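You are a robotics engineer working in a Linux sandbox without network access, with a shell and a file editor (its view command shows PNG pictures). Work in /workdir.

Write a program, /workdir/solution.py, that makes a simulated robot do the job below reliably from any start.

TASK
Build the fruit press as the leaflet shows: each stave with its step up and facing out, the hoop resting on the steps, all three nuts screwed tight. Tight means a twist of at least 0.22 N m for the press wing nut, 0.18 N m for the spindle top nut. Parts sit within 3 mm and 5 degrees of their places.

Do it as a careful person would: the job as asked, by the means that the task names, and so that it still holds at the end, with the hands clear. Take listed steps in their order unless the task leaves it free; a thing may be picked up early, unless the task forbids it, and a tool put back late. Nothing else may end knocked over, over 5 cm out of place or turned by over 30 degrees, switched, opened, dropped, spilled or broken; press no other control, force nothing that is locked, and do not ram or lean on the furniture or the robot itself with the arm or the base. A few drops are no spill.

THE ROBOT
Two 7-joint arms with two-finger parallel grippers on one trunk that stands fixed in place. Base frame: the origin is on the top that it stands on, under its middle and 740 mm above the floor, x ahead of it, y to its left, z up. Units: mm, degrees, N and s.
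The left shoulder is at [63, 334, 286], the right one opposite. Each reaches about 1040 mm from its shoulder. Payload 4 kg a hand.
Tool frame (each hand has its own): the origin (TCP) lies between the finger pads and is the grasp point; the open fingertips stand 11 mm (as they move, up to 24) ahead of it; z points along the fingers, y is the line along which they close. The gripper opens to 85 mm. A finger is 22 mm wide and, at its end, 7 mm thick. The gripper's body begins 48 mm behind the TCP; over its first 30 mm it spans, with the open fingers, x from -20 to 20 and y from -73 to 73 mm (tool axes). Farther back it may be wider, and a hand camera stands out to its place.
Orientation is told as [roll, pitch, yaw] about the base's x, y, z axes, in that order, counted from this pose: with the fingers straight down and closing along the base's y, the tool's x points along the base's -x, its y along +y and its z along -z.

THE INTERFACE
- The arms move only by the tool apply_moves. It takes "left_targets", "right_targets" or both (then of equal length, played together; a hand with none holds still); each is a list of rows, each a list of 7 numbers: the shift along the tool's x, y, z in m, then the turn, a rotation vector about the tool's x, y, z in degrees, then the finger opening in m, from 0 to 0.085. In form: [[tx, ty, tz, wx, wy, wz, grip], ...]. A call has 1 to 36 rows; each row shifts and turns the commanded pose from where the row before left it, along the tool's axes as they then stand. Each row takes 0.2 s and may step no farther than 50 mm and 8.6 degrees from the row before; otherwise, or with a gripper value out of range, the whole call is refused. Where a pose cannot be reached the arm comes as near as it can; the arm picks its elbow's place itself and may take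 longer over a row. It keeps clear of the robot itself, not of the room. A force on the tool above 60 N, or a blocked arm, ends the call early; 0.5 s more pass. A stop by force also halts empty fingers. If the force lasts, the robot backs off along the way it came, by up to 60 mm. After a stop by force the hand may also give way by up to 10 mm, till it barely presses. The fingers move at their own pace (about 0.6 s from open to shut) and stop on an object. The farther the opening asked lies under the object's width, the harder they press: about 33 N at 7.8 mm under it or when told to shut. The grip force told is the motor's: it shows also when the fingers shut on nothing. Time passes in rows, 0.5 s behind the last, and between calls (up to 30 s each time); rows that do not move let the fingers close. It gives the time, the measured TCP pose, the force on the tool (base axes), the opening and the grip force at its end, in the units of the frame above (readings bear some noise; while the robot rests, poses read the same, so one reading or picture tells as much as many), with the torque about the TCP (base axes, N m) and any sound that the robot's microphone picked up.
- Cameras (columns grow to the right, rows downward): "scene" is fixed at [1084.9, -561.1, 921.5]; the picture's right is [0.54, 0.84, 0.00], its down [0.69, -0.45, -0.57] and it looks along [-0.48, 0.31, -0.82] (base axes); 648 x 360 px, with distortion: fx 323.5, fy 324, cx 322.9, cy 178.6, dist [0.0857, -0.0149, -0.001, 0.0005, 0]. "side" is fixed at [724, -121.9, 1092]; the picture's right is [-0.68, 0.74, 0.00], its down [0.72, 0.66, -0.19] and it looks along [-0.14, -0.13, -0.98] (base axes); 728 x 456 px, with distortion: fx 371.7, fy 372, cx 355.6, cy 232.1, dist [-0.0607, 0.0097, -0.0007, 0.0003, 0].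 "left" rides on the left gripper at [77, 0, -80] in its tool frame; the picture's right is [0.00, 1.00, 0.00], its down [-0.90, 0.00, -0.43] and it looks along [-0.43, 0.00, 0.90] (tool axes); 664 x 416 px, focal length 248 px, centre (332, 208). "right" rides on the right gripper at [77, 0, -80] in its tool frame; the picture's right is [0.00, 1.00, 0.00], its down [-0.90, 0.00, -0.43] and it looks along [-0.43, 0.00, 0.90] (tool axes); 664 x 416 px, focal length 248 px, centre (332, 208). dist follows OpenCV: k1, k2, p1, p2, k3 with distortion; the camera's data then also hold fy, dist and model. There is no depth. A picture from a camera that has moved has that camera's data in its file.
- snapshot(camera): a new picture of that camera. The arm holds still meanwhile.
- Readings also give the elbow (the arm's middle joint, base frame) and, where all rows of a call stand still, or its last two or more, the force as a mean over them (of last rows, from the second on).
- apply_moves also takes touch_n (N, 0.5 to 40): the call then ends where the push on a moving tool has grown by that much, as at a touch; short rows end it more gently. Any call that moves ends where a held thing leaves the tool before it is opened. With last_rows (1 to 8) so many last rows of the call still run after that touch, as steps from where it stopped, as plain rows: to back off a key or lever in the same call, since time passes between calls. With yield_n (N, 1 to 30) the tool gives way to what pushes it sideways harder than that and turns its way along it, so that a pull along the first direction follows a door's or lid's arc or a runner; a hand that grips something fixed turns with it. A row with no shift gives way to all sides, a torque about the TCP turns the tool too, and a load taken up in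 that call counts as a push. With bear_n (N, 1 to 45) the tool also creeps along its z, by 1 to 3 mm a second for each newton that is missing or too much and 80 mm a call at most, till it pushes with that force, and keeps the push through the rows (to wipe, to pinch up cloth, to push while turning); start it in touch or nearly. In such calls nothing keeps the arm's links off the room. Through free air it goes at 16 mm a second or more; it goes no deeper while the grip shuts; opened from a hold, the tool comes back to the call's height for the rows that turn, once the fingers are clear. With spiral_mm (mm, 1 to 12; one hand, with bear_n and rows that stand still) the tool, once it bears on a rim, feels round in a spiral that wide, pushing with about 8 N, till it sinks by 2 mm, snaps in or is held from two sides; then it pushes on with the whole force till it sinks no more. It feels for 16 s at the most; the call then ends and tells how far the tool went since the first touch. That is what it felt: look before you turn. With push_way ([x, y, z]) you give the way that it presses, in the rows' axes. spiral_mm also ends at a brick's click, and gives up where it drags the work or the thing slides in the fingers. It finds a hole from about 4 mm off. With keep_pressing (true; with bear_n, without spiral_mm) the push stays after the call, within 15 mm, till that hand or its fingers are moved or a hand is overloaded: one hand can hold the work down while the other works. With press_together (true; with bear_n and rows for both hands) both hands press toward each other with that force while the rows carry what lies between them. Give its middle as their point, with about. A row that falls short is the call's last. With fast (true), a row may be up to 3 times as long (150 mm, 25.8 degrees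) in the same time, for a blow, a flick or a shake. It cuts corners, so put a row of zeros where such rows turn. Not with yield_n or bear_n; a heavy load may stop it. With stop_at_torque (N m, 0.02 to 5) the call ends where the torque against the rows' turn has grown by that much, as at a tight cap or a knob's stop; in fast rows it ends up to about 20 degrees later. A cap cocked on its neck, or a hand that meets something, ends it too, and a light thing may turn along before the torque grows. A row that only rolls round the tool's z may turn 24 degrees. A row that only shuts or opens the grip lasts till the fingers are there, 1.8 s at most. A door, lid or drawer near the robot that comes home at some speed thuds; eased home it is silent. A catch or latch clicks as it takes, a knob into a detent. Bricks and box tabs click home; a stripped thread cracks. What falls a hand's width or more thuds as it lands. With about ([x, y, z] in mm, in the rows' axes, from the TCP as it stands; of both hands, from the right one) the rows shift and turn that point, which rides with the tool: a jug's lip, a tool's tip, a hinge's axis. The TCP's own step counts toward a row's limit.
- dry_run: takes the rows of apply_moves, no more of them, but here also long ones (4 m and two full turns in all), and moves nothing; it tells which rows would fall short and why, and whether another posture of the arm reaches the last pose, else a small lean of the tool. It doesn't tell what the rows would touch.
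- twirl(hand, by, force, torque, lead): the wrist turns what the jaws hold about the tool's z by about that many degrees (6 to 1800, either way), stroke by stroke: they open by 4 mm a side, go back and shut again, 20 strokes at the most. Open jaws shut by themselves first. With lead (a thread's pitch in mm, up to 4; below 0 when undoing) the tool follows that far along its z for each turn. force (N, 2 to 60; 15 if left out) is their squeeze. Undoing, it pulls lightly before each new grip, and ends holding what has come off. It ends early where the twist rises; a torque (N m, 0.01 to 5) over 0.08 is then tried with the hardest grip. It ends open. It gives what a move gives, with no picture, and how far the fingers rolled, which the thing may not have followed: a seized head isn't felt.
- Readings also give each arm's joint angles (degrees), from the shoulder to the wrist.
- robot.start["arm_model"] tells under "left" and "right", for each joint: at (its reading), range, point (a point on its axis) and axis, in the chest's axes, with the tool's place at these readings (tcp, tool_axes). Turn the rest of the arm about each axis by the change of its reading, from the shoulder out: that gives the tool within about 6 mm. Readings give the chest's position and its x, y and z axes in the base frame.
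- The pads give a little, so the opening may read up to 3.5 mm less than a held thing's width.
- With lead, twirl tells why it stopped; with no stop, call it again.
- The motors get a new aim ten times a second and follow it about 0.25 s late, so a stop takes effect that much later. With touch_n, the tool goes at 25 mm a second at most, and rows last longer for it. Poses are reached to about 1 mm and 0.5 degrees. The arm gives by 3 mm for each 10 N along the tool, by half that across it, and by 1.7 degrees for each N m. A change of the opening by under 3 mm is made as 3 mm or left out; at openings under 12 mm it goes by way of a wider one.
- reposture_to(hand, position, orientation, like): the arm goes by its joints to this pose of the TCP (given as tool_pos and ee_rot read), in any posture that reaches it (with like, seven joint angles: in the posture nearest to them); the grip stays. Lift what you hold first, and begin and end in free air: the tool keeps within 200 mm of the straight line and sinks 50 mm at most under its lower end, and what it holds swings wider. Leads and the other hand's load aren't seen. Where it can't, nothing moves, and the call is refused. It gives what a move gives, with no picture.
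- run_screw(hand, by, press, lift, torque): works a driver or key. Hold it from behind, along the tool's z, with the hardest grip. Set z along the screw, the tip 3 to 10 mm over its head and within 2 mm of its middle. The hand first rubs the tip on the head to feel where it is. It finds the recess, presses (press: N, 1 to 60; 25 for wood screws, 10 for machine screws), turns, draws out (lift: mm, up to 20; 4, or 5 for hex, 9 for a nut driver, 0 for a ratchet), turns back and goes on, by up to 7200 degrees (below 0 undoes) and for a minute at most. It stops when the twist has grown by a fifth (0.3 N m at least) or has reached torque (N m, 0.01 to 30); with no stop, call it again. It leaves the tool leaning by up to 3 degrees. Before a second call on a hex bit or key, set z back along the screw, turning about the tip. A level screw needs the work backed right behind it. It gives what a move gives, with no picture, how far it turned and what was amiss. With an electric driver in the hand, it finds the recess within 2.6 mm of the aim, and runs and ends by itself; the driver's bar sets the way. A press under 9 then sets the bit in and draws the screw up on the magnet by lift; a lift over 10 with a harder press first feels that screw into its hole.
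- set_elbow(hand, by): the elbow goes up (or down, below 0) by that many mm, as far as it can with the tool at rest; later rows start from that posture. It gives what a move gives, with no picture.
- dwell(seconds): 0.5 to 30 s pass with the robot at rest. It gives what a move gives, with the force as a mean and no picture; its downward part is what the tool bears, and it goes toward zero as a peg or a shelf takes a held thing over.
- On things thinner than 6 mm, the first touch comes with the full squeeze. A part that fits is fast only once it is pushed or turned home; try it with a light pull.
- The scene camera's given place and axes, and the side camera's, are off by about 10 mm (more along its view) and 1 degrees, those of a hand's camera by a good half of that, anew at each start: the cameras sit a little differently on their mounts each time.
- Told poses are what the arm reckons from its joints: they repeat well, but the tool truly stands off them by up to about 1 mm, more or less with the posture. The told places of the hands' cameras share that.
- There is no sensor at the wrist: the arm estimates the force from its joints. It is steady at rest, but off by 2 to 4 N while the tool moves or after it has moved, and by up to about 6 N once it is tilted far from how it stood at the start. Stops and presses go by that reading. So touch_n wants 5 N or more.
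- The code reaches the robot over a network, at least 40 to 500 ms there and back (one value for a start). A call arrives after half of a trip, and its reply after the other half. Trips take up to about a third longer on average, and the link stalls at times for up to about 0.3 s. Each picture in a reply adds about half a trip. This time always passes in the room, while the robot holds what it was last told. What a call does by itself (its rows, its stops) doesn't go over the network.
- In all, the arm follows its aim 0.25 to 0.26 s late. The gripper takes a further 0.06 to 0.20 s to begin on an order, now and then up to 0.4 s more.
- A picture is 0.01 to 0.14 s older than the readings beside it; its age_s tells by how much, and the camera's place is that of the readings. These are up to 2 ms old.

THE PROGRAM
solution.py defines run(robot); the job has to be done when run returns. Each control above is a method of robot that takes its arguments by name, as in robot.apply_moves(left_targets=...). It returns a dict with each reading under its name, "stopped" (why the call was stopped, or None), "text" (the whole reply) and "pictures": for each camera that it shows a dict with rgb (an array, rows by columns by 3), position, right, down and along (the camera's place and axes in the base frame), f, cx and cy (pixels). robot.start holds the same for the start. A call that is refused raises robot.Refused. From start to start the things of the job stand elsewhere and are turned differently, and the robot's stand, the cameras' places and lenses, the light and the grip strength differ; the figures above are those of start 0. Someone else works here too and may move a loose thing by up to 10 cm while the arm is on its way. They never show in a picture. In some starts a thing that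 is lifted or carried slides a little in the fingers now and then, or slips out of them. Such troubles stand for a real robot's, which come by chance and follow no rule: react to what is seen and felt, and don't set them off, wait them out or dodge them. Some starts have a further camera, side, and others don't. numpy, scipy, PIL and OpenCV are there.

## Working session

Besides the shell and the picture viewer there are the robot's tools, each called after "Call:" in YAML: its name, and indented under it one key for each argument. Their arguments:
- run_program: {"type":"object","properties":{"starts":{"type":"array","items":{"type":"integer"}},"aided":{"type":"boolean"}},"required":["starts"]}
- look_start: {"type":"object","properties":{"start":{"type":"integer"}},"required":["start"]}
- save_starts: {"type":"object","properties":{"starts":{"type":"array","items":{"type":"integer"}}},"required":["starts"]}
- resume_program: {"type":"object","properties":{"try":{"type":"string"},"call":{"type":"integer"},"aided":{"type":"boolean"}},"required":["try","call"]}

Start 0 reads:
clock: 0.0
left_tool_pos: [460.0, -4.4, 372.2]
left_ee_rot: [0.0, 0.0, 0.0]
left_wrist_force: [0.0, 0.0, 0.0]
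left_ft_torque: [0.0, 0.0, 0.0]
left_finger_gap: 85.3
left_finger_force: 0.1
left_joint angles: [38.7, 29.7, -2.1, 54.7, 1.1, 95.5, 139.5]
left_elbow: [226.0, 204.0, 650.9]
right_tool_pos: [464.9, -600.6, 299.6]
right_ee_rot: [0.0, 0.1, 0.0]
right_wrist_force: [0.0, 0.0, 0.0]
right_ft_torque: [0.0, 0.0, 0.0]
right_finger_gap: 85.3
right_finger_force: 0.0
right_joint angles: [-16.3, 26.2, 28.5, 76.3, -12.3, 80.6, -135.7]
right_elbow: [238.9, -389.0, 662.0]
chest position: [0.1, -0.0, 285.8]
chest axes: [[1.0, 0.0, 0.0], [0.0, 1.0, 0.0], [0.0, 0.0, 1.0]]
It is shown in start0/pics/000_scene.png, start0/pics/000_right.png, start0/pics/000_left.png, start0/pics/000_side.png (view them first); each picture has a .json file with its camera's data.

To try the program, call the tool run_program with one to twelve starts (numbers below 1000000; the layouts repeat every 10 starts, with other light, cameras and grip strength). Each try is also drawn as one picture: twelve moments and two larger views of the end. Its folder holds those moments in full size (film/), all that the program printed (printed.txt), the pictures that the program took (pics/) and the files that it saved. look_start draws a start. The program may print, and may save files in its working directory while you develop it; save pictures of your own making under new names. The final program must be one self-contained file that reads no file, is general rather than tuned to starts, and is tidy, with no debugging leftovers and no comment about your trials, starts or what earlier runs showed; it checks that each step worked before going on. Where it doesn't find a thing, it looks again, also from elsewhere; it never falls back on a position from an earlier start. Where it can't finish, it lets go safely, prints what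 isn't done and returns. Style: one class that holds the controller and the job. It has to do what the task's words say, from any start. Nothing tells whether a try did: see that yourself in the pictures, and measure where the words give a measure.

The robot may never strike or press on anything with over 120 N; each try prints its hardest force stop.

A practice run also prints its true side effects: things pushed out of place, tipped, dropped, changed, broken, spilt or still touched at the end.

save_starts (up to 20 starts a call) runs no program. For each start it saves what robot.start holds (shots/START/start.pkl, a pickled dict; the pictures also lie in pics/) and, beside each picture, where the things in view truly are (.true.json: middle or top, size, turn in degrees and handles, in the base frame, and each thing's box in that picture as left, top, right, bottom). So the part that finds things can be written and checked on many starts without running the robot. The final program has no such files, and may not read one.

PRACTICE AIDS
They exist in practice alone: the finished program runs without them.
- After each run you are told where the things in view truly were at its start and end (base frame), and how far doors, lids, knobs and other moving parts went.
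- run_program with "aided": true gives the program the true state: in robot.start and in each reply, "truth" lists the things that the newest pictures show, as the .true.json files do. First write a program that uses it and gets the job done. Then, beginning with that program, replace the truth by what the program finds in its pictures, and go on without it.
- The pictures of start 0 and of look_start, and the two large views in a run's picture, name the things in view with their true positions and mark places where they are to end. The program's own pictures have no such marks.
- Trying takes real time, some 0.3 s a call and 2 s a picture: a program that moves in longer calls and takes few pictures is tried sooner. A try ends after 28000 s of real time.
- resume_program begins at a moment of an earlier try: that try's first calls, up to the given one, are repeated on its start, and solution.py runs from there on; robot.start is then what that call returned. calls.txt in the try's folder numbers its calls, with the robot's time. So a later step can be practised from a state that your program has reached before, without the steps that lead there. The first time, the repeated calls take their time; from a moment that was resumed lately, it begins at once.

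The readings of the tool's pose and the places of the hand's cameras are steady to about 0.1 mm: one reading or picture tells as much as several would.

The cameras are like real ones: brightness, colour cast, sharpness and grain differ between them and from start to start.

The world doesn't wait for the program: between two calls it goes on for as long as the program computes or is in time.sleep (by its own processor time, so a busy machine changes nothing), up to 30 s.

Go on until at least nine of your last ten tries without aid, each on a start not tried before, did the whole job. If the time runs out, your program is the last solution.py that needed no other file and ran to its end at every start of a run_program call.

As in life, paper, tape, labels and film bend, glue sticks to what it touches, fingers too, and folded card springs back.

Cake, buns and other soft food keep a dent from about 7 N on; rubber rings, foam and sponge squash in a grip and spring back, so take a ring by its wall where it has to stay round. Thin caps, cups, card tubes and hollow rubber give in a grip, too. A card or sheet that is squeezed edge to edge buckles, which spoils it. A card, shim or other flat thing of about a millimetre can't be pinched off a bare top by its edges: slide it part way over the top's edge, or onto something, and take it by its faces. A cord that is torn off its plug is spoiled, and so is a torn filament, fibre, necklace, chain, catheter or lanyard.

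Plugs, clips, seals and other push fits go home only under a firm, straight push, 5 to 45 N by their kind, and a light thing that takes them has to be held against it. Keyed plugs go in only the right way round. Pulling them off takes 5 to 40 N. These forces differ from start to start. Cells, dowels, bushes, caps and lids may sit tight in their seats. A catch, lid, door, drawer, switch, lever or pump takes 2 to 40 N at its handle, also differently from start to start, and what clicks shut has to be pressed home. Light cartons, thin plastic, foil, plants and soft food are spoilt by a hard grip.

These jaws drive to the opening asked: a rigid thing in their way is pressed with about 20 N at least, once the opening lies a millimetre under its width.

```bash
cd /workdir; ls -laR . | head -50; nproc; python3 -V; for f in start0/pics/*.json; do echo $f; cat $f; echo; done
```

```text
.:
total 16
drwxr-xr-x  4 agent agent 4096 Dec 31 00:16 .
drwxr-xr-x 22 root  root  4096 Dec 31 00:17 ..
drwxr-xr-x  2 agent agent 4096 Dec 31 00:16 pics
drwxr-xr-x  3 agent agent 4096 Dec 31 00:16 start0

./pics:
total 8
drwxr-xr-x 2 agent agent 4096 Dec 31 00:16 .
drwxr-xr-x 4 agent agent 4096 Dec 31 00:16 ..

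./start0:
total 12
drwxr-xr-x 3 agent agent 4096 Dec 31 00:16 .
drwxr-xr-x 4 agent agent 4096 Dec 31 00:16 ..
drwxr-xr-x 2 agent agent 4096 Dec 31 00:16 pics

./start0/pics:
total 1628
drwxr-xr-x 2 agent agent   4096 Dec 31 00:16 .
drwxr-xr-x 3 agent agent   4096 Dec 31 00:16 ..
-rw-r--r-- 1 agent agent    188 Jan  1  1970 000_left.json
-rw-r--r-- 1 agent agent 439208 Jan  1  1970 000_left.png
-rw-r--r-- 1 agent agent    193 Jan  1  1970 000_right.json
-rw-r--r-- 1 agent agent 356316 Jan  1  1970 000_right.png
-rw-r--r-- 1 agent agent    274 Jan  1  1970 000_scene.json
-rw-r--r-- 1 agent agent 357810 Jan  1  1970 000_scene.png
-rw-r--r-- 1 agent agent    276 Jan  1  1970 000_side.json
-rw-r--r-- 1 agent agent 479913 Jan  1  1970 000_side.png
2
Python 3.13.15
start0/pics/000_left.json
{"position": [382.7, -4.5, 451.9], "right": [0.0002, 1.0, 0.001], "down": [0.9024, -0.0005, 0.431], "along": [0.431, 0.0008, -0.9024], "f": 247.6, "cx": 332.0, "cy": 208.0, "age_s": 0.036}
start0/pics/000_right.json
{"position": [388.4, -600.7, 379.3], "right": [0.0011, 1.0, 0.0009], "down": [0.9034, -0.0014, 0.4286], "along": [0.4286, 0.0003, -0.9034], "f": 247.6, "cx": 332.0, "cy": 208.0, "age_s": 0.036}
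start0/pics/000_scene.json
{"position": [1084.9, -561.1, 921.5], "right": [0.5435, 0.8394, 0.0], "down": [0.6902, -0.4469, -0.5692], "along": [-0.4778, 0.3094, -0.8222], "f": 323.5, "cx": 322.9, "cy": 178.6, "fy": 324.0, "dist": [0.0857, -0.0149, -0.001, 0.0005, 0], "model": "radial", "age_s": 0.059}
start0/pics/000_side.json
{"position": [724.0, -121.9, 1092.0], "right": [-0.6767, 0.7363, 0.0], "down": [0.7226, 0.6641, -0.1919], "along": [-0.1413, -0.1299, -0.9814], "f": 371.7, "cx": 355.6, "cy": 232.1, "fy": 372.0, "dist": [-0.0607, 0.0097, -0.0007, 0.0003, 0], "model": "radial", "age_s": 0.116}
```

View /workdir/start0/pics/000_scene.png

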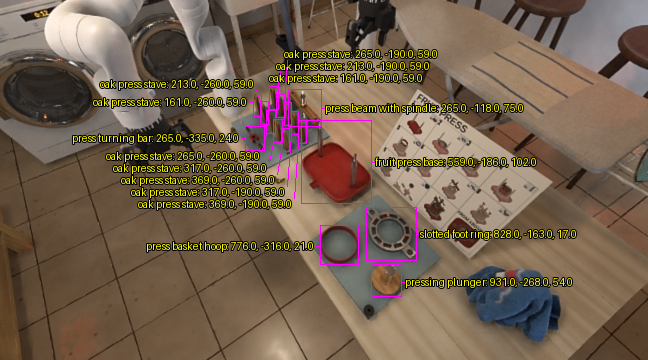

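View /workdir/start0/pics/000_side.png

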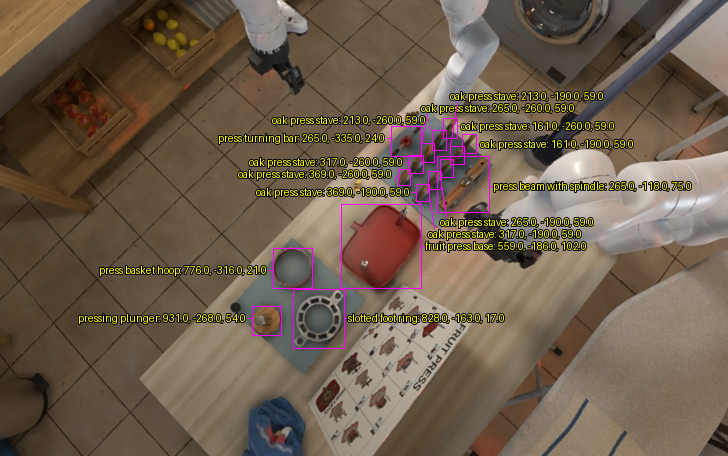

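View /workdir/start0/pics/000_left.png

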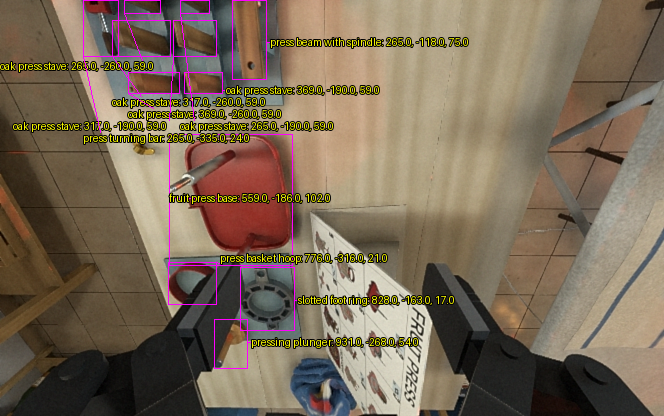

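View /workdir/start0/pics/000_right.png

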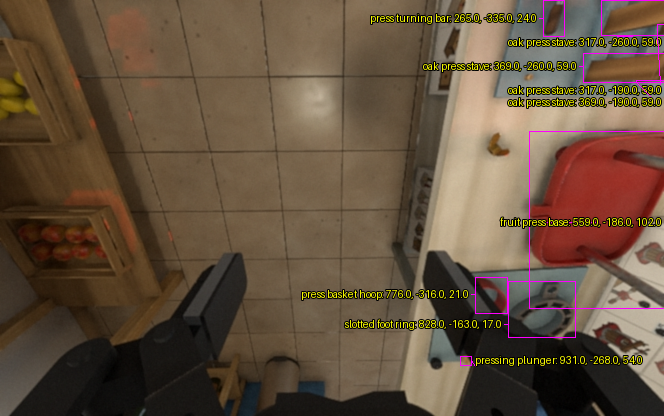

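Call:
save_starts:
  starts: [0,1,2,3,4,5,6,7,8,9,10,11,12,13,14,15,16,17,18,19]

```text
shots/0: start.pkl, pics/000_scene.true.json, pics/000_right.true.json, pics/000_left.true.json, pics/000_side.true.json
shots/1: start.pkl, pics/000_scene.true.json, pics/000_right.true.json, pics/000_left.true.json, pics/000_side.true.json
shots/2: start.pkl, pics/000_scene.true.json, pics/000_right.true.json, pics/000_left.true.json, pics/000_side.true.json
shots/3: start.pkl, pics/000_scene.true.json, pics/000_right.true.json, pics/000_left.true.json, pics/000_side.true.json
shots/4: start.pkl, pics/000_scene.true.json, pics/000_right.true.json, pics/000_left.true.json, pics/000_side.true.json
shots/5: start.pkl, pics/000_scene.true.json, pics/000_right.true.json, pics/000_left.true.json, pics/000_side.true.json
shots/6: start.pkl, pics/000_scene.true.json, pics/000_right.true.json, pics/000_left.true.json, pics/000_side.true.json
shots/7: start.pkl, pics/000_scene.true.json, pics/000_right.true.json, pics/000_left.true.json, pics/000_side.true.json
shots/8: start.pkl, pics/000_scene.true.json, pics/000_right.true.json, pics/000_left.true.json, pics/000_side.true.json
shots/9: start.pkl, pics/000_scene.true.json, pics/000_right.true.json, pics/000_left.true.json, pics/000_side.true.json
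shots/10: start.pkl, pics/000_scene.true.json, pics/000_right.true.json, pics/000_left.true.json, pics/000_side.true.json
shots/11: start.pkl, pics/000_scene.true.json, pics/000_right.true.json, pics/000_left.true.json, pics/000_side.true.json
shots/12: start.pkl, pics/000_scene.true.json, pics/000_right.true.json, pics/000_left.true.json, pics/000_side.true.json
shots/13: start.pkl, pics/000_scene.true.json, pics/000_right.true.json, pics/000_left.true.json, pics/000_side.true.json
shots/14: start.pkl, pics/000_scene.true.json, pics/000_right.true.json, pics/000_left.true.json, pics/000_side.true.json
shots/15: start.pkl, pics/000_scene.true.json, pics/000_right.true.json, pics/000_left.true.json, pics/000_side.true.json
shots/16: start.pkl, pics/000_scene.true.json, pics/000_right.true.json, pics/000_left.true.json, pics/000_side.true.json
shots/17: start.pkl, pics/000_scene.true.json, pics/000_right.true.json, pics/000_left.true.json, pics/000_side.true.json
shots/18: start.pkl, pics/000_scene.true.json, pics/000_right.true.json, pics/000_left.true.json, pics/000_side.true.json
shots/19: start.pkl, pics/000_scene.true.json, pics/000_right.true.json, pics/000_left.true.json, pics/000_side.true.json
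```

```bash
cd /workdir; ls shots/0 shots/0/pics; for f in shots/0/pics/*.true.json; do echo $f; cat $f; echo; done; python3 -c "
import pickle
d=pickle.load(open('shots/0/start.pkl','rb'))
for k,v in d.items():
    if k=='pictures':
        for c,p in v.items(): print(c,{kk:(vv if kk!='rgb' else vv.shape) for kk,vv in p.items()})
    else: print(k,v)
"; pip list 2>/dev/null; free -g
```

```text
shots/0:
pics
start.pkl

shots/0/pics:
000_left.json
000_left.png
000_left.true.json
000_right.json
000_right.png
000_right.true.json
000_scene.json
000_scene.png
000_scene.true.json
000_side.json
000_side.png
000_side.true.json
shots/0/pics/000_left.true.json
{"time_s": 0.0, "things": [{"name": "fruit press base", "centre": [559.0, -186.0, 102.0], "size": [223.0, 186.0, 203.0], "yaw": 5.0, "tilt": 0, "foot_top_z": [0.0, 203.0], "box": [169, 134, 292, 265]}, {"name": "slotted foot ring", "centre": [828.0, -163.0, 17.0], "size": [191.0, 122.0, 17.0], "yaw": 3.0, "tilt": 0, "foot_top_z": [8.0, 25.0], "box": [240, 267, 294, 330]}, {"name": "oak press stave", "centre": [161.0, -260.0, 59.0], "size": [24.0, 12.0, 102.0], "yaw": 0.0, "tilt": 0, "foot_top_z": [8.0, 110.0]}, {"name": "oak press stave", "centre": [213.0, -260.0, 59.0], "size": [24.0, 12.0, 102.0], "yaw": 0.0, "tilt": 0, "foot_top_z": [8.0, 110.0]}, {"name": "oak press stave", "centre": [265.0, -260.0, 59.0], "size": [24.0, 12.0, 102.0], "yaw": 0.0, "tilt": 0, "foot_top_z": [8.0, 110.0], "box": [124, 0, 160, 13]}, {"name": "oak press stave", "centre": [317.0, -260.0, 59.0], "size": [24.0, 12.0, 102.0], "yaw": 0.0, "tilt": 0, "foot_top_z": [8.0, 110.0], "box": [112, 20, 170, 56]}, {"name": "oak press stave", "centre": [369.0, -260.0, 59.0], "size": [24.0, 12.0, 102.0], "yaw": 0.0, "tilt": 0, "foot_top_z": [8.0, 110.0], "box":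 [128, 72, 179, 93]}, {"name": "oak press stave", "centre": [161.0, -190.0, 59.0], "size": [24.0, 12.0, 102.0], "yaw": 0.0, "tilt": 0, "foot_top_z": [8.0, 110.0]}, {"name": "oak press stave", "centre": [213.0, -190.0, 59.0], "size": [24.0, 12.0, 102.0], "yaw": 0.0, "tilt": 0, "foot_top_z": [8.0, 110.0]}, {"name": "oak press stave", "centre": [265.0, -190.0, 59.0], "size": [24.0, 12.0, 102.0], "yaw": 0.0, "tilt": 0, "foot_top_z": [8.0, 110.0], "box": [180, 0, 209, 13]}, {"name": "oak press stave", "centre": [317.0, -190.0, 59.0], "size": [24.0, 12.0, 102.0], "yaw": 0.0, "tilt": 0, "foot_top_z": [8.0, 110.0], "box": [173, 20, 216, 56]}, {"name": "oak press stave", "centre": [369.0, -190.0, 59.0], "size": [24.0, 12.0, 102.0], "yaw": 0.0, "tilt": 0, "foot_top_z": [8.0, 110.0], "box": [184, 72, 222, 93]}, {"name": "press basket hoop", "centre": [776.0, -316.0, 21.0], "size": [112.0, 112.0, 26.0], "yaw": 3.0, "tilt": 0, "foot_top_z": [8.0, 34.0], "box": [168, 262, 216, 304]}, {"name": "pressing plunger", "centre": [931.0, -268.0, 54.0], "size": [79.0, 79.0, 92.0], "yaw": 3.0, "tilt": 0, "foot_top_z": [8.0, 100.0], "box": [214, 319, 247, 368]}, {"name": "press beam with spindle", "centre": [265.0, -118.0, 75.0], "size": [196.0, 28.0, 129.0], "yaw": 0.0, "tilt": 0, "foot_top_z": [11.0, 140.0], "box": [232, 0, 266, 79]}, {"name": "press turning bar", "centre": [265.0, -335.0, 24.0], "size": [130.0, 28.0, 12.0], "yaw": 0.0, "tilt": 0, "foot_top_z": [18.0, 30.0], "box": [83, 0, 118, 56]}]}
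shots/0/pics/000_right.true.json
{"time_s": 0.0, "things": [{"name": "fruit press base", "centre": [559.0, -186.0, 102.0], "size": [223.0, 186.0, 203.0], "yaw": 5.0, "tilt": 0, "foot_top_z": [0.0, 203.0], "box": [529, 131, 664, 308]}, {"name": "slotted foot ring", "centre": [828.0, -163.0, 17.0], "size": [191.0, 122.0, 17.0], "yaw": 3.0, "tilt": 0, "foot_top_z": [8.0, 25.0], "box": [508, 281, 575, 337]}, {"name": "oak press stave", "centre": [161.0, -260.0, 59.0], "size": [24.0, 12.0, 102.0], "yaw": 0.0, "tilt": 0, "foot_top_z": [8.0, 110.0]}, {"name": "oak press stave", "centre": [213.0, -260.0, 59.0], "size": [24.0, 12.0, 102.0], "yaw": 0.0, "tilt": 0, "foot_top_z": [8.0, 110.0]}, {"name": "oak press stave", "centre": [265.0, -260.0, 59.0], "size": [24.0, 12.0, 102.0], "yaw": 0.0, "tilt": 0, "foot_top_z": [8.0, 110.0]}, {"name": "oak press stave", "centre": [317.0, -260.0, 59.0], "size": [24.0, 12.0, 102.0], "yaw": 0.0, "tilt": 0, "foot_top_z": [8.0, 110.0], "box": [601, 0, 664, 35]}, {"name": "oak press stave", "centre": [369.0, -260.0, 59.0], "size": [24.0, 12.0, 102.0], "yaw": 0.0, "tilt": 0, "foot_top_z": [8.0, 110.0], "box": [583, 53, 664, 82]}, {"name": "oak press stave", "centre": [161.0, -190.0, 59.0], "size": [24.0, 12.0, 102.0], "yaw": 0.0, "tilt": 0, "foot_top_z": [8.0, 110.0]}, {"name": "oak press stave", "centre": [213.0, -190.0, 59.0], "size": [24.0, 12.0, 102.0], "yaw": 0.0, "tilt": 0, "foot_top_z": [8.0, 110.0]}, {"name": "oak press stave", "centre": [265.0, -190.0, 59.0], "size": [24.0, 12.0, 102.0], "yaw": 0.0, "tilt": 0, "foot_top_z": [8.0, 110.0]}, {"name": "oak press stave", "centre": [317.0, -190.0, 59.0], "size": [24.0, 12.0, 102.0], "yaw": 0.0, "tilt": 0, "foot_top_z": [8.0, 110.0], "box": [657, 24, 664, 35]}, {"name": "oak press stave", "centre":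 [369.0, -190.0, 59.0], "size": [24.0, 12.0, 102.0], "yaw": 0.0, "tilt": 0, "foot_top_z": [8.0, 110.0], "box": [636, 80, 664, 82]}, {"name": "press basket hoop", "centre": [776.0, -316.0, 21.0], "size": [112.0, 112.0, 26.0], "yaw": 3.0, "tilt": 0, "foot_top_z": [8.0, 34.0], "box": [475, 277, 507, 313]}, {"name": "pressing plunger", "centre": [931.0, -268.0, 54.0], "size": [79.0, 79.0, 92.0], "yaw": 3.0, "tilt": 0, "foot_top_z": [8.0, 100.0], "box": [460, 356, 471, 365]}, {"name": "press beam with spindle", "centre": [265.0, -118.0, 75.0], "size": [196.0, 28.0, 129.0], "yaw": 0.0, "tilt": 0, "foot_top_z": [11.0, 140.0]}, {"name": "press turning bar", "centre": [265.0, -335.0, 24.0], "size": [130.0, 28.0, 12.0], "yaw": 0.0, "tilt": 0, "foot_top_z": [18.0, 30.0], "box": [543, 0, 564, 36]}]}
shots/0/pics/000_scene.true.json
{"time_s": 0.0, "things": [{"name": "fruit press base", "centre": [559.0, -186.0, 102.0], "size": [223.0, 186.0, 203.0], "yaw": 5.0, "tilt": 0, "foot_top_z": [0.0, 203.0], "box": [301, 120, 371, 203]}, {"name": "slotted foot ring", "centre": [828.0, -163.0, 17.0], "size": [191.0, 122.0, 17.0], "yaw": 3.0, "tilt": 0, "foot_top_z": [8.0, 25.0], "box": [366, 207, 416, 260]}, {"name": "oak press stave", "centre": [161.0, -260.0, 59.0], "size": [24.0, 12.0, 102.0], "yaw": 0.0, "tilt": 0, "foot_top_z": [8.0, 110.0], "box": [253, 93, 261, 116]}, {"name": "oak press stave", "centre": [213.0, -260.0, 59.0], "size": [24.0, 12.0, 102.0], "yaw": 0.0, "tilt": 0, "foot_top_z": [8.0, 110.0], "box": [260, 101, 268, 124]}, {"name": "oak press stave", "centre": [265.0, -260.0, 59.0], "size": [24.0, 12.0, 102.0], "yaw": 0.0, "tilt": 0, "foot_top_z": [8.0, 110.0], "box": [266, 110, 275, 133]}, {"name": "oak press stave", "centre": [317.0, -260.0, 59.0], "size": [24.0, 12.0,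 102.0], "yaw": 0.0, "tilt": 0, "foot_top_z": [8.0, 110.0], "box": [273, 119, 282, 142]}, {"name": "oak press stave", "centre": [369.0, -260.0, 59.0], "size": [24.0, 12.0, 102.0], "yaw": 0.0, "tilt": 0, "foot_top_z": [8.0, 110.0], "box": [281, 128, 289, 151]}, {"name": "oak press stave", "centre": [161.0, -190.0, 59.0], "size": [24.0, 12.0, 102.0], "yaw": 0.0, "tilt": 0, "foot_top_z": [8.0, 110.0], "box": [269, 86, 278, 109]}, {"name": "oak press stave", "centre": [213.0, -190.0, 59.0], "size": [24.0, 12.0, 102.0], "yaw": 0.0, "tilt": 0, "foot_top_z": [8.0, 110.0], "box": [276, 94, 285, 117]}, {"name": "oak press stave", "centre": [265.0, -190.0, 59.0], "size": [24.0, 12.0, 102.0], "yaw": 0.0, "tilt": 0, "foot_top_z": [8.0, 110.0], "box": [284, 102, 291, 125]}, {"name": "oak press stave", "centre": [317.0, -190.0, 59.0], "size": [24.0, 12.0, 102.0], "yaw": 0.0, "tilt": 0, "foot_top_z": [8.0, 110.0], "box": [291, 111, 298, 134]}, {"name": "oak press stave", "centre": [369.0, -190.0, 59.0], "size": [24.0, 12.0, 102.0], "yaw": 0.0, "tilt": 0, "foot_top_z": [8.0, 110.0], "box": [298, 120, 306, 143]}, {"name": "press basket hoop", "centre": [776.0, -316.0, 21.0], "size": [112.0, 112.0, 26.0], "yaw": 3.0, "tilt": 0, "foot_top_z": [8.0, 34.0], "box": [320, 225, 358, 264]}, {"name": "pressing plunger", "centre": [931.0, -268.0, 54.0], "size": [79.0, 79.0, 92.0], "yaw": 3.0, "tilt": 0, "foot_top_z": [8.0, 100.0], "box": [371, 264, 401, 296]}, {"name": "press beam with spindle", "centre": [265.0, -118.0, 75.0], "size": [196.0, 28.0, 129.0], "yaw": 0.0, "tilt": 0, "foot_top_z": [11.0, 140.0], "box": [288, 89, 321, 126]}, {"name": "press turning bar", "centre": [265.0, -335.0, 24.0], "size": [130.0, 28.0, 12.0], "yaw": 0.0, "tilt": 0, "foot_top_z": [18.0, 30.0], "box": [245, 126, 264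, 150]}]}
shots/0/pics/000_side.true.json
{"time_s": 0.0, "things": [{"name": "fruit press base", "centre": [559.0, -186.0, 102.0], "size": [223.0, 186.0, 203.0], "yaw": 5.0, "tilt": 0, "foot_top_z": [0.0, 203.0], "box": [341, 204, 421, 288]}, {"name": "slotted foot ring", "centre": [828.0, -163.0, 17.0], "size": [191.0, 122.0, 17.0], "yaw": 3.0, "tilt": 0, "foot_top_z": [8.0, 25.0], "box": [293, 289, 344, 348]}, {"name": "oak press stave", "centre": [161.0, -260.0, 59.0], "size": [24.0, 12.0, 102.0], "yaw": 0.0, "tilt": 0, "foot_top_z": [8.0, 110.0], "box": [443, 118, 457, 138]}, {"name": "oak press stave", "centre": [213.0, -260.0, 59.0], "size": [24.0, 12.0, 102.0], "yaw": 0.0, "tilt": 0, "foot_top_z": [8.0, 110.0], "box": [432, 130, 446, 150]}, {"name": "oak press stave", "centre": [265.0, -260.0, 59.0], "size": [24.0, 12.0, 102.0], "yaw": 0.0, "tilt": 0, "foot_top_z": [8.0, 110.0], "box": [421, 143, 434, 162]}, {"name": "oak press stave", "centre": [317.0, -260.0, 59.0], "size": [24.0, 12.0, 102.0], "yaw": 0.0, "tilt": 0, "foot_top_z": [8.0, 110.0], "box": [409, 155, 423, 173]}, {"name": "oak press stave", "centre": [369.0, -260.0, 59.0], "size": [24.0, 12.0, 102.0], "yaw": 0.0, "tilt": 0, "foot_top_z": [8.0, 110.0], "box": [398, 169, 410, 185]}, {"name": "oak press stave", "centre": [161.0, -190.0, 59.0], "size": [24.0, 12.0, 102.0], "yaw": 0.0, "tilt": 0, "foot_top_z": [8.0, 110.0], "box": [462, 134, 476, 153]}, {"name": "oak press stave", "centre": [213.0, -190.0, 59.0], "size": [24.0, 12.0, 102.0], "yaw": 0.0, "tilt": 0, "foot_top_z": [8.0, 110.0], "box": [450, 146, 464, 164]}, {"name": "oak press stave", "centre": [265.0, -190.0, 59.0], "size": [24.0, 12.0, 102.0], "yaw": 0.0, "tilt": 0, "foot_top_z": [8.0, 110.0], "box": [440, 159, 453, 177]}, {"name": "oak press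 stave", "centre": [317.0, -190.0, 59.0], "size": [24.0, 12.0, 102.0], "yaw": 0.0, "tilt": 0, "foot_top_z": [8.0, 110.0], "box": [428, 171, 441, 189]}, {"name": "oak press stave", "centre": [369.0, -190.0, 59.0], "size": [24.0, 12.0, 102.0], "yaw": 0.0, "tilt": 0, "foot_top_z": [8.0, 110.0], "box": [416, 184, 429, 201]}, {"name": "press basket hoop", "centre": [776.0, -316.0, 21.0], "size": [112.0, 112.0, 26.0], "yaw": 3.0, "tilt": 0, "foot_top_z": [8.0, 34.0], "box": [273, 248, 312, 288]}, {"name": "pressing plunger", "centre": [931.0, -268.0, 54.0], "size": [79.0, 79.0, 92.0], "yaw": 3.0, "tilt": 0, "foot_top_z": [8.0, 100.0], "box": [252, 306, 281, 335]}, {"name": "press beam with spindle", "centre": [265.0, -118.0, 75.0], "size": [196.0, 28.0, 129.0], "yaw": 0.0, "tilt": 0, "foot_top_z": [11.0, 140.0], "box": [437, 156, 489, 212]}, {"name": "press turning bar", "centre": [265.0, -335.0, 24.0], "size": [130.0, 28.0, 12.0], "yaw": 0.0, "tilt": 0, "foot_top_z": [18.0, 30.0], "box": [391, 126, 421, 156]}]}
stopped None
text clock: 0.0
left_tool_pos: [460.0, -4.4, 372.2]
left_ee_rot: [0.0, 0.0, 0.0]
left_wrist_force: [0.0, 0.0, 0.0]
left_ft_torque: [0.0, 0.0, 0.0]
left_finger_gap: 85.3
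left_finger_force: 0.1
left_joint angles: [38.7, 29.7, -2.1, 54.7, 1.1, 95.5, 139.5]
left_elbow: [226.0, 204.0, 650.9]
right_tool_pos: [464.9, -600.6, 299.6]
right_ee_rot: [0.0, 0.1, 0.0]
right_wrist_force: [0.0, 0.0, 0.0]
right_ft_torque: [0.0, 0.0, 0.0]
right_finger_gap: 85.3
right_finger_force: 0.0
right_joint angles: [-16.3, 26.2, 28.5, 76.3, -12.3, 80.6, -135.7]
right_elbow: [238.9, -389.0, 662.0]
chest position: [0.1, -0.0, 285.8]
chest axes: [[1.0, 0.0, 0.0], [0.0, 1.0, 0.0], [0.0, 0.0, 1.0]]
clock 0.0
left_tool_pos [460.0, -4.4, 372.2]
left_ee_rot [0.0, 0.0, 0.0]
left_wrist_force [0.0, 0.0, 0.0]
left_ft_torque [0.0, 0.0, 0.0]
left_finger_gap 85.3
left_finger_force 0.1
left_joint angles [38.7, 29.7, -2.1, 54.7, 1.1, 95.5, 139.5]
left_elbow [226.0, 204.0, 650.9]
right_tool_pos [464.9, -600.6, 299.6]
right_ee_rot [0.0, 0.1, 0.0]
right_wrist_force [0.0, 0.0, 0.0]
right_ft_torque [0.0, 0.0, 0.0]
right_finger_gap 85.3
right_finger_force 0.0
right_joint angles [-16.3, 26.2, 28.5, 76.3, -12.3, 80.6, -135.7]
right_elbow [238.9, -389.0, 662.0]
chest position [0.1, -0.0, 285.8]
chest axes [[1.0, 0.0, 0.0], [0.0, 1.0, 0.0], [0.0, 0.0, 1.0]]
scene {'position': array([1084.9, -561.1,  921.5]), 'right': array([0.5435, 0.8394, 0.    ]), 'down': array([ 0.6902, -0.4469, -0.5692]), 'along': array([-0.4778,  0.3094, -0.8222]), 'f': 323.5, 'cx': 322.9, 'cy': 178.6, 'fy': 324.0, 'dist': array([ 0.0857, -0.0149, -0.001 ,  0.0005,  0.    ]), 'model': 'radial', 'age_s': 0.059, 'rgb': (360, 648, 3)}
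right {'position': array([ 388.4, -600.7,  379.3]), 'right': array([1.1e-03, 1.0e+00, 9.0e-04]), 'down': array([ 0.9034, -0.0014,  0.4286]), 'along': array([ 4.286e-01,  3.000e-04, -9.034e-01]), 'f': 247.6, 'cx': 332.0, 'cy': 208.0, 'age_s': 0.036, 'rgb': (416, 664, 3)}
left {'position': array([382.7,  -4.5, 451.9]), 'right': array([2.e-04, 1.e+00, 1.e-03]), 'down': array([ 9.024e-01, -5.000e-04,  4.310e-01]), 'along': array([ 4.310e-01,  8.000e-04, -9.024e-01]), 'f': 247.6, 'cx': 332.0, 'cy': 208.0, 'age_s': 0.036, 'rgb': (416, 664, 3)}
side {'position': array([ 724. , -121.9, 1092. ]), 'right': array([-0.6767,  0.7363,  0.    ]), 'down': array([ 0.7226,  0.6641, -0.1919]), 'along': array([-0.1413, -0.1299, -0.9814]), 'f': 371.7, 'cx': 355.6, 'cy': 232.1, 'fy': 372.0, 'dist': array([-0.0607,  0.0097, -0.0007,  0.0003,  0.    ]), 'model': 'radial', 'age_s': 0.116, 'rgb': (456, 728, 3)}
arm_model {'left': {'at': [38.73, 29.75, -2.13, 54.74, 1.08, 95.5, 139.5], 'range': [[-175.0, 175.0], [-126.0, 126.0], [-175.0, 175.0], [2.0, 145.0], [-175.0, 175.0], [-117.0, 117.0], [-175.0, 175.0]], 'point': [[60.0, 330.0, -128.3], [63.4, 334.2, 0.0], [148.8, 273.9, 182.7], [226.1, 203.7, 365.5], [379.7, 64.2, 385.7], [459.8, -4.4, 395.9], [459.8, -4.5, 228.4]], 'axis': [[0.0, 0.0, -1.0], [0.6256, 0.7801, 0.0], [0.3871, -0.3104, 0.8682], [0.6504, 0.7594, -0.0184], [0.7571, -0.6461, 0.0964], [0.6491, 0.7607, 0.0004], [0.0007, 0.0, -1.0]], 'slides': [False, False, False, False, False, False, False], 'tcp': [459.9, -4.5, 86.4], 'tool_axes': [[-1.0, -0.0005, -0.0007], [-0.0005, 1.0, 0.0], [0.0007, 0.0, -1.0]]}, 'right': {'at': [-16.27, 26.21, 28.54, 76.33, -12.27, 80.59, -135.7], 'range': [[-175.0, 175.0], [-126.0, 126.0], [-175.0, 175.0], [2.0, 145.0], [-175.0, 175.0], [-117.0, 117.0], [-175.0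, 175.0]], 'point': [[60.0, -330.0, -128.3], [58.5, -335.2, 0.0], [145.9, -367.3, 188.8], [239.3, -388.7, 376.2], [390.5, -527.8, 340.5], [465.3, -600.7, 323.0], [465.1, -600.6, 155.5]], 'axis': [[0.0, 0.0, 1.0], [0.2801, 0.96, 0.0], [-0.4239, 0.1237, -0.8972], [0.6576, 0.7232, -0.211], [-0.7053, 0.6894, 0.165], [0.6988, 0.7153, -0.0013], [0.002, -0.0001, 1.0]], 'slides': [False, False, False, False, False, False, False], 'tcp': [464.8, -600.6, 13.5], 'tool_axes': [[-1.0, 0.0006, 0.002], [0.0006, 1.0, 0.0001], [-0.002, 0.0001, -1.0]]}}
               total        used        free      shared  buff/cache   available
Mem:               3           0           3           0           0           3
Swap:              0           0           0
```

```bash
cd /workdir; python3 -c "
import numpy, scipy, cv2, PIL; print(numpy.__version__, scipy.__version__, cv2.__version__, PIL.__version__)
try:
    import matplotlib; print('mpl')
except Exception as e: print(e)
try:
    import numba; print('numba')
except Exception as e: print(e)
"; which gcc g++ cc
python3 - <<'E'
import pickle, json
for s in range(20):
    d=pickle.load(open(f'shots/{s}/start.pkl','rb'))
    t=json.load(open(f'shots/{s}/pics/000_scene.true.json'))
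    print('---',s,[k for k in d if isinstance(d[k],dict) and 'rgb' in d[k]], d['left_tool_pos'],d['left_ee_rot'],d['right_tool_pos'],d['right_ee_rot'],d['chest position'], d['scene']['position'], d['scene']['f'], d['left']['f'], d['left']['rgb'].shape, d['side']['position'] if 'side' in d else None)
    if s<10 or s==10:
      for th in t['things']:
        print('   ',th['name'],th['centre'],th['size'],th['yaw'],th['tilt'],th['foot_top_z'])
E
```

```text
2.3.5 1.16.1 4.12.0 12.3.0
No module named 'matplotlib'
No module named 'numba'which: no gcc in (/usr/local/sbin:/usr/local/bin:/usr/sbin:/usr/bin:/sbin:/bin)
which: no g++ in (/usr/local/sbin:/usr/local/bin:/usr/sbin:/usr/bin:/sbin:/bin)
which: no cc in (/usr/local/sbin:/usr/local/bin:/usr/sbin:/usr/bin:/sbin:/bin)
Traceback (most recent call last):
  File "<stdin>", line 5, in <module>
KeyError: 'scene'
```

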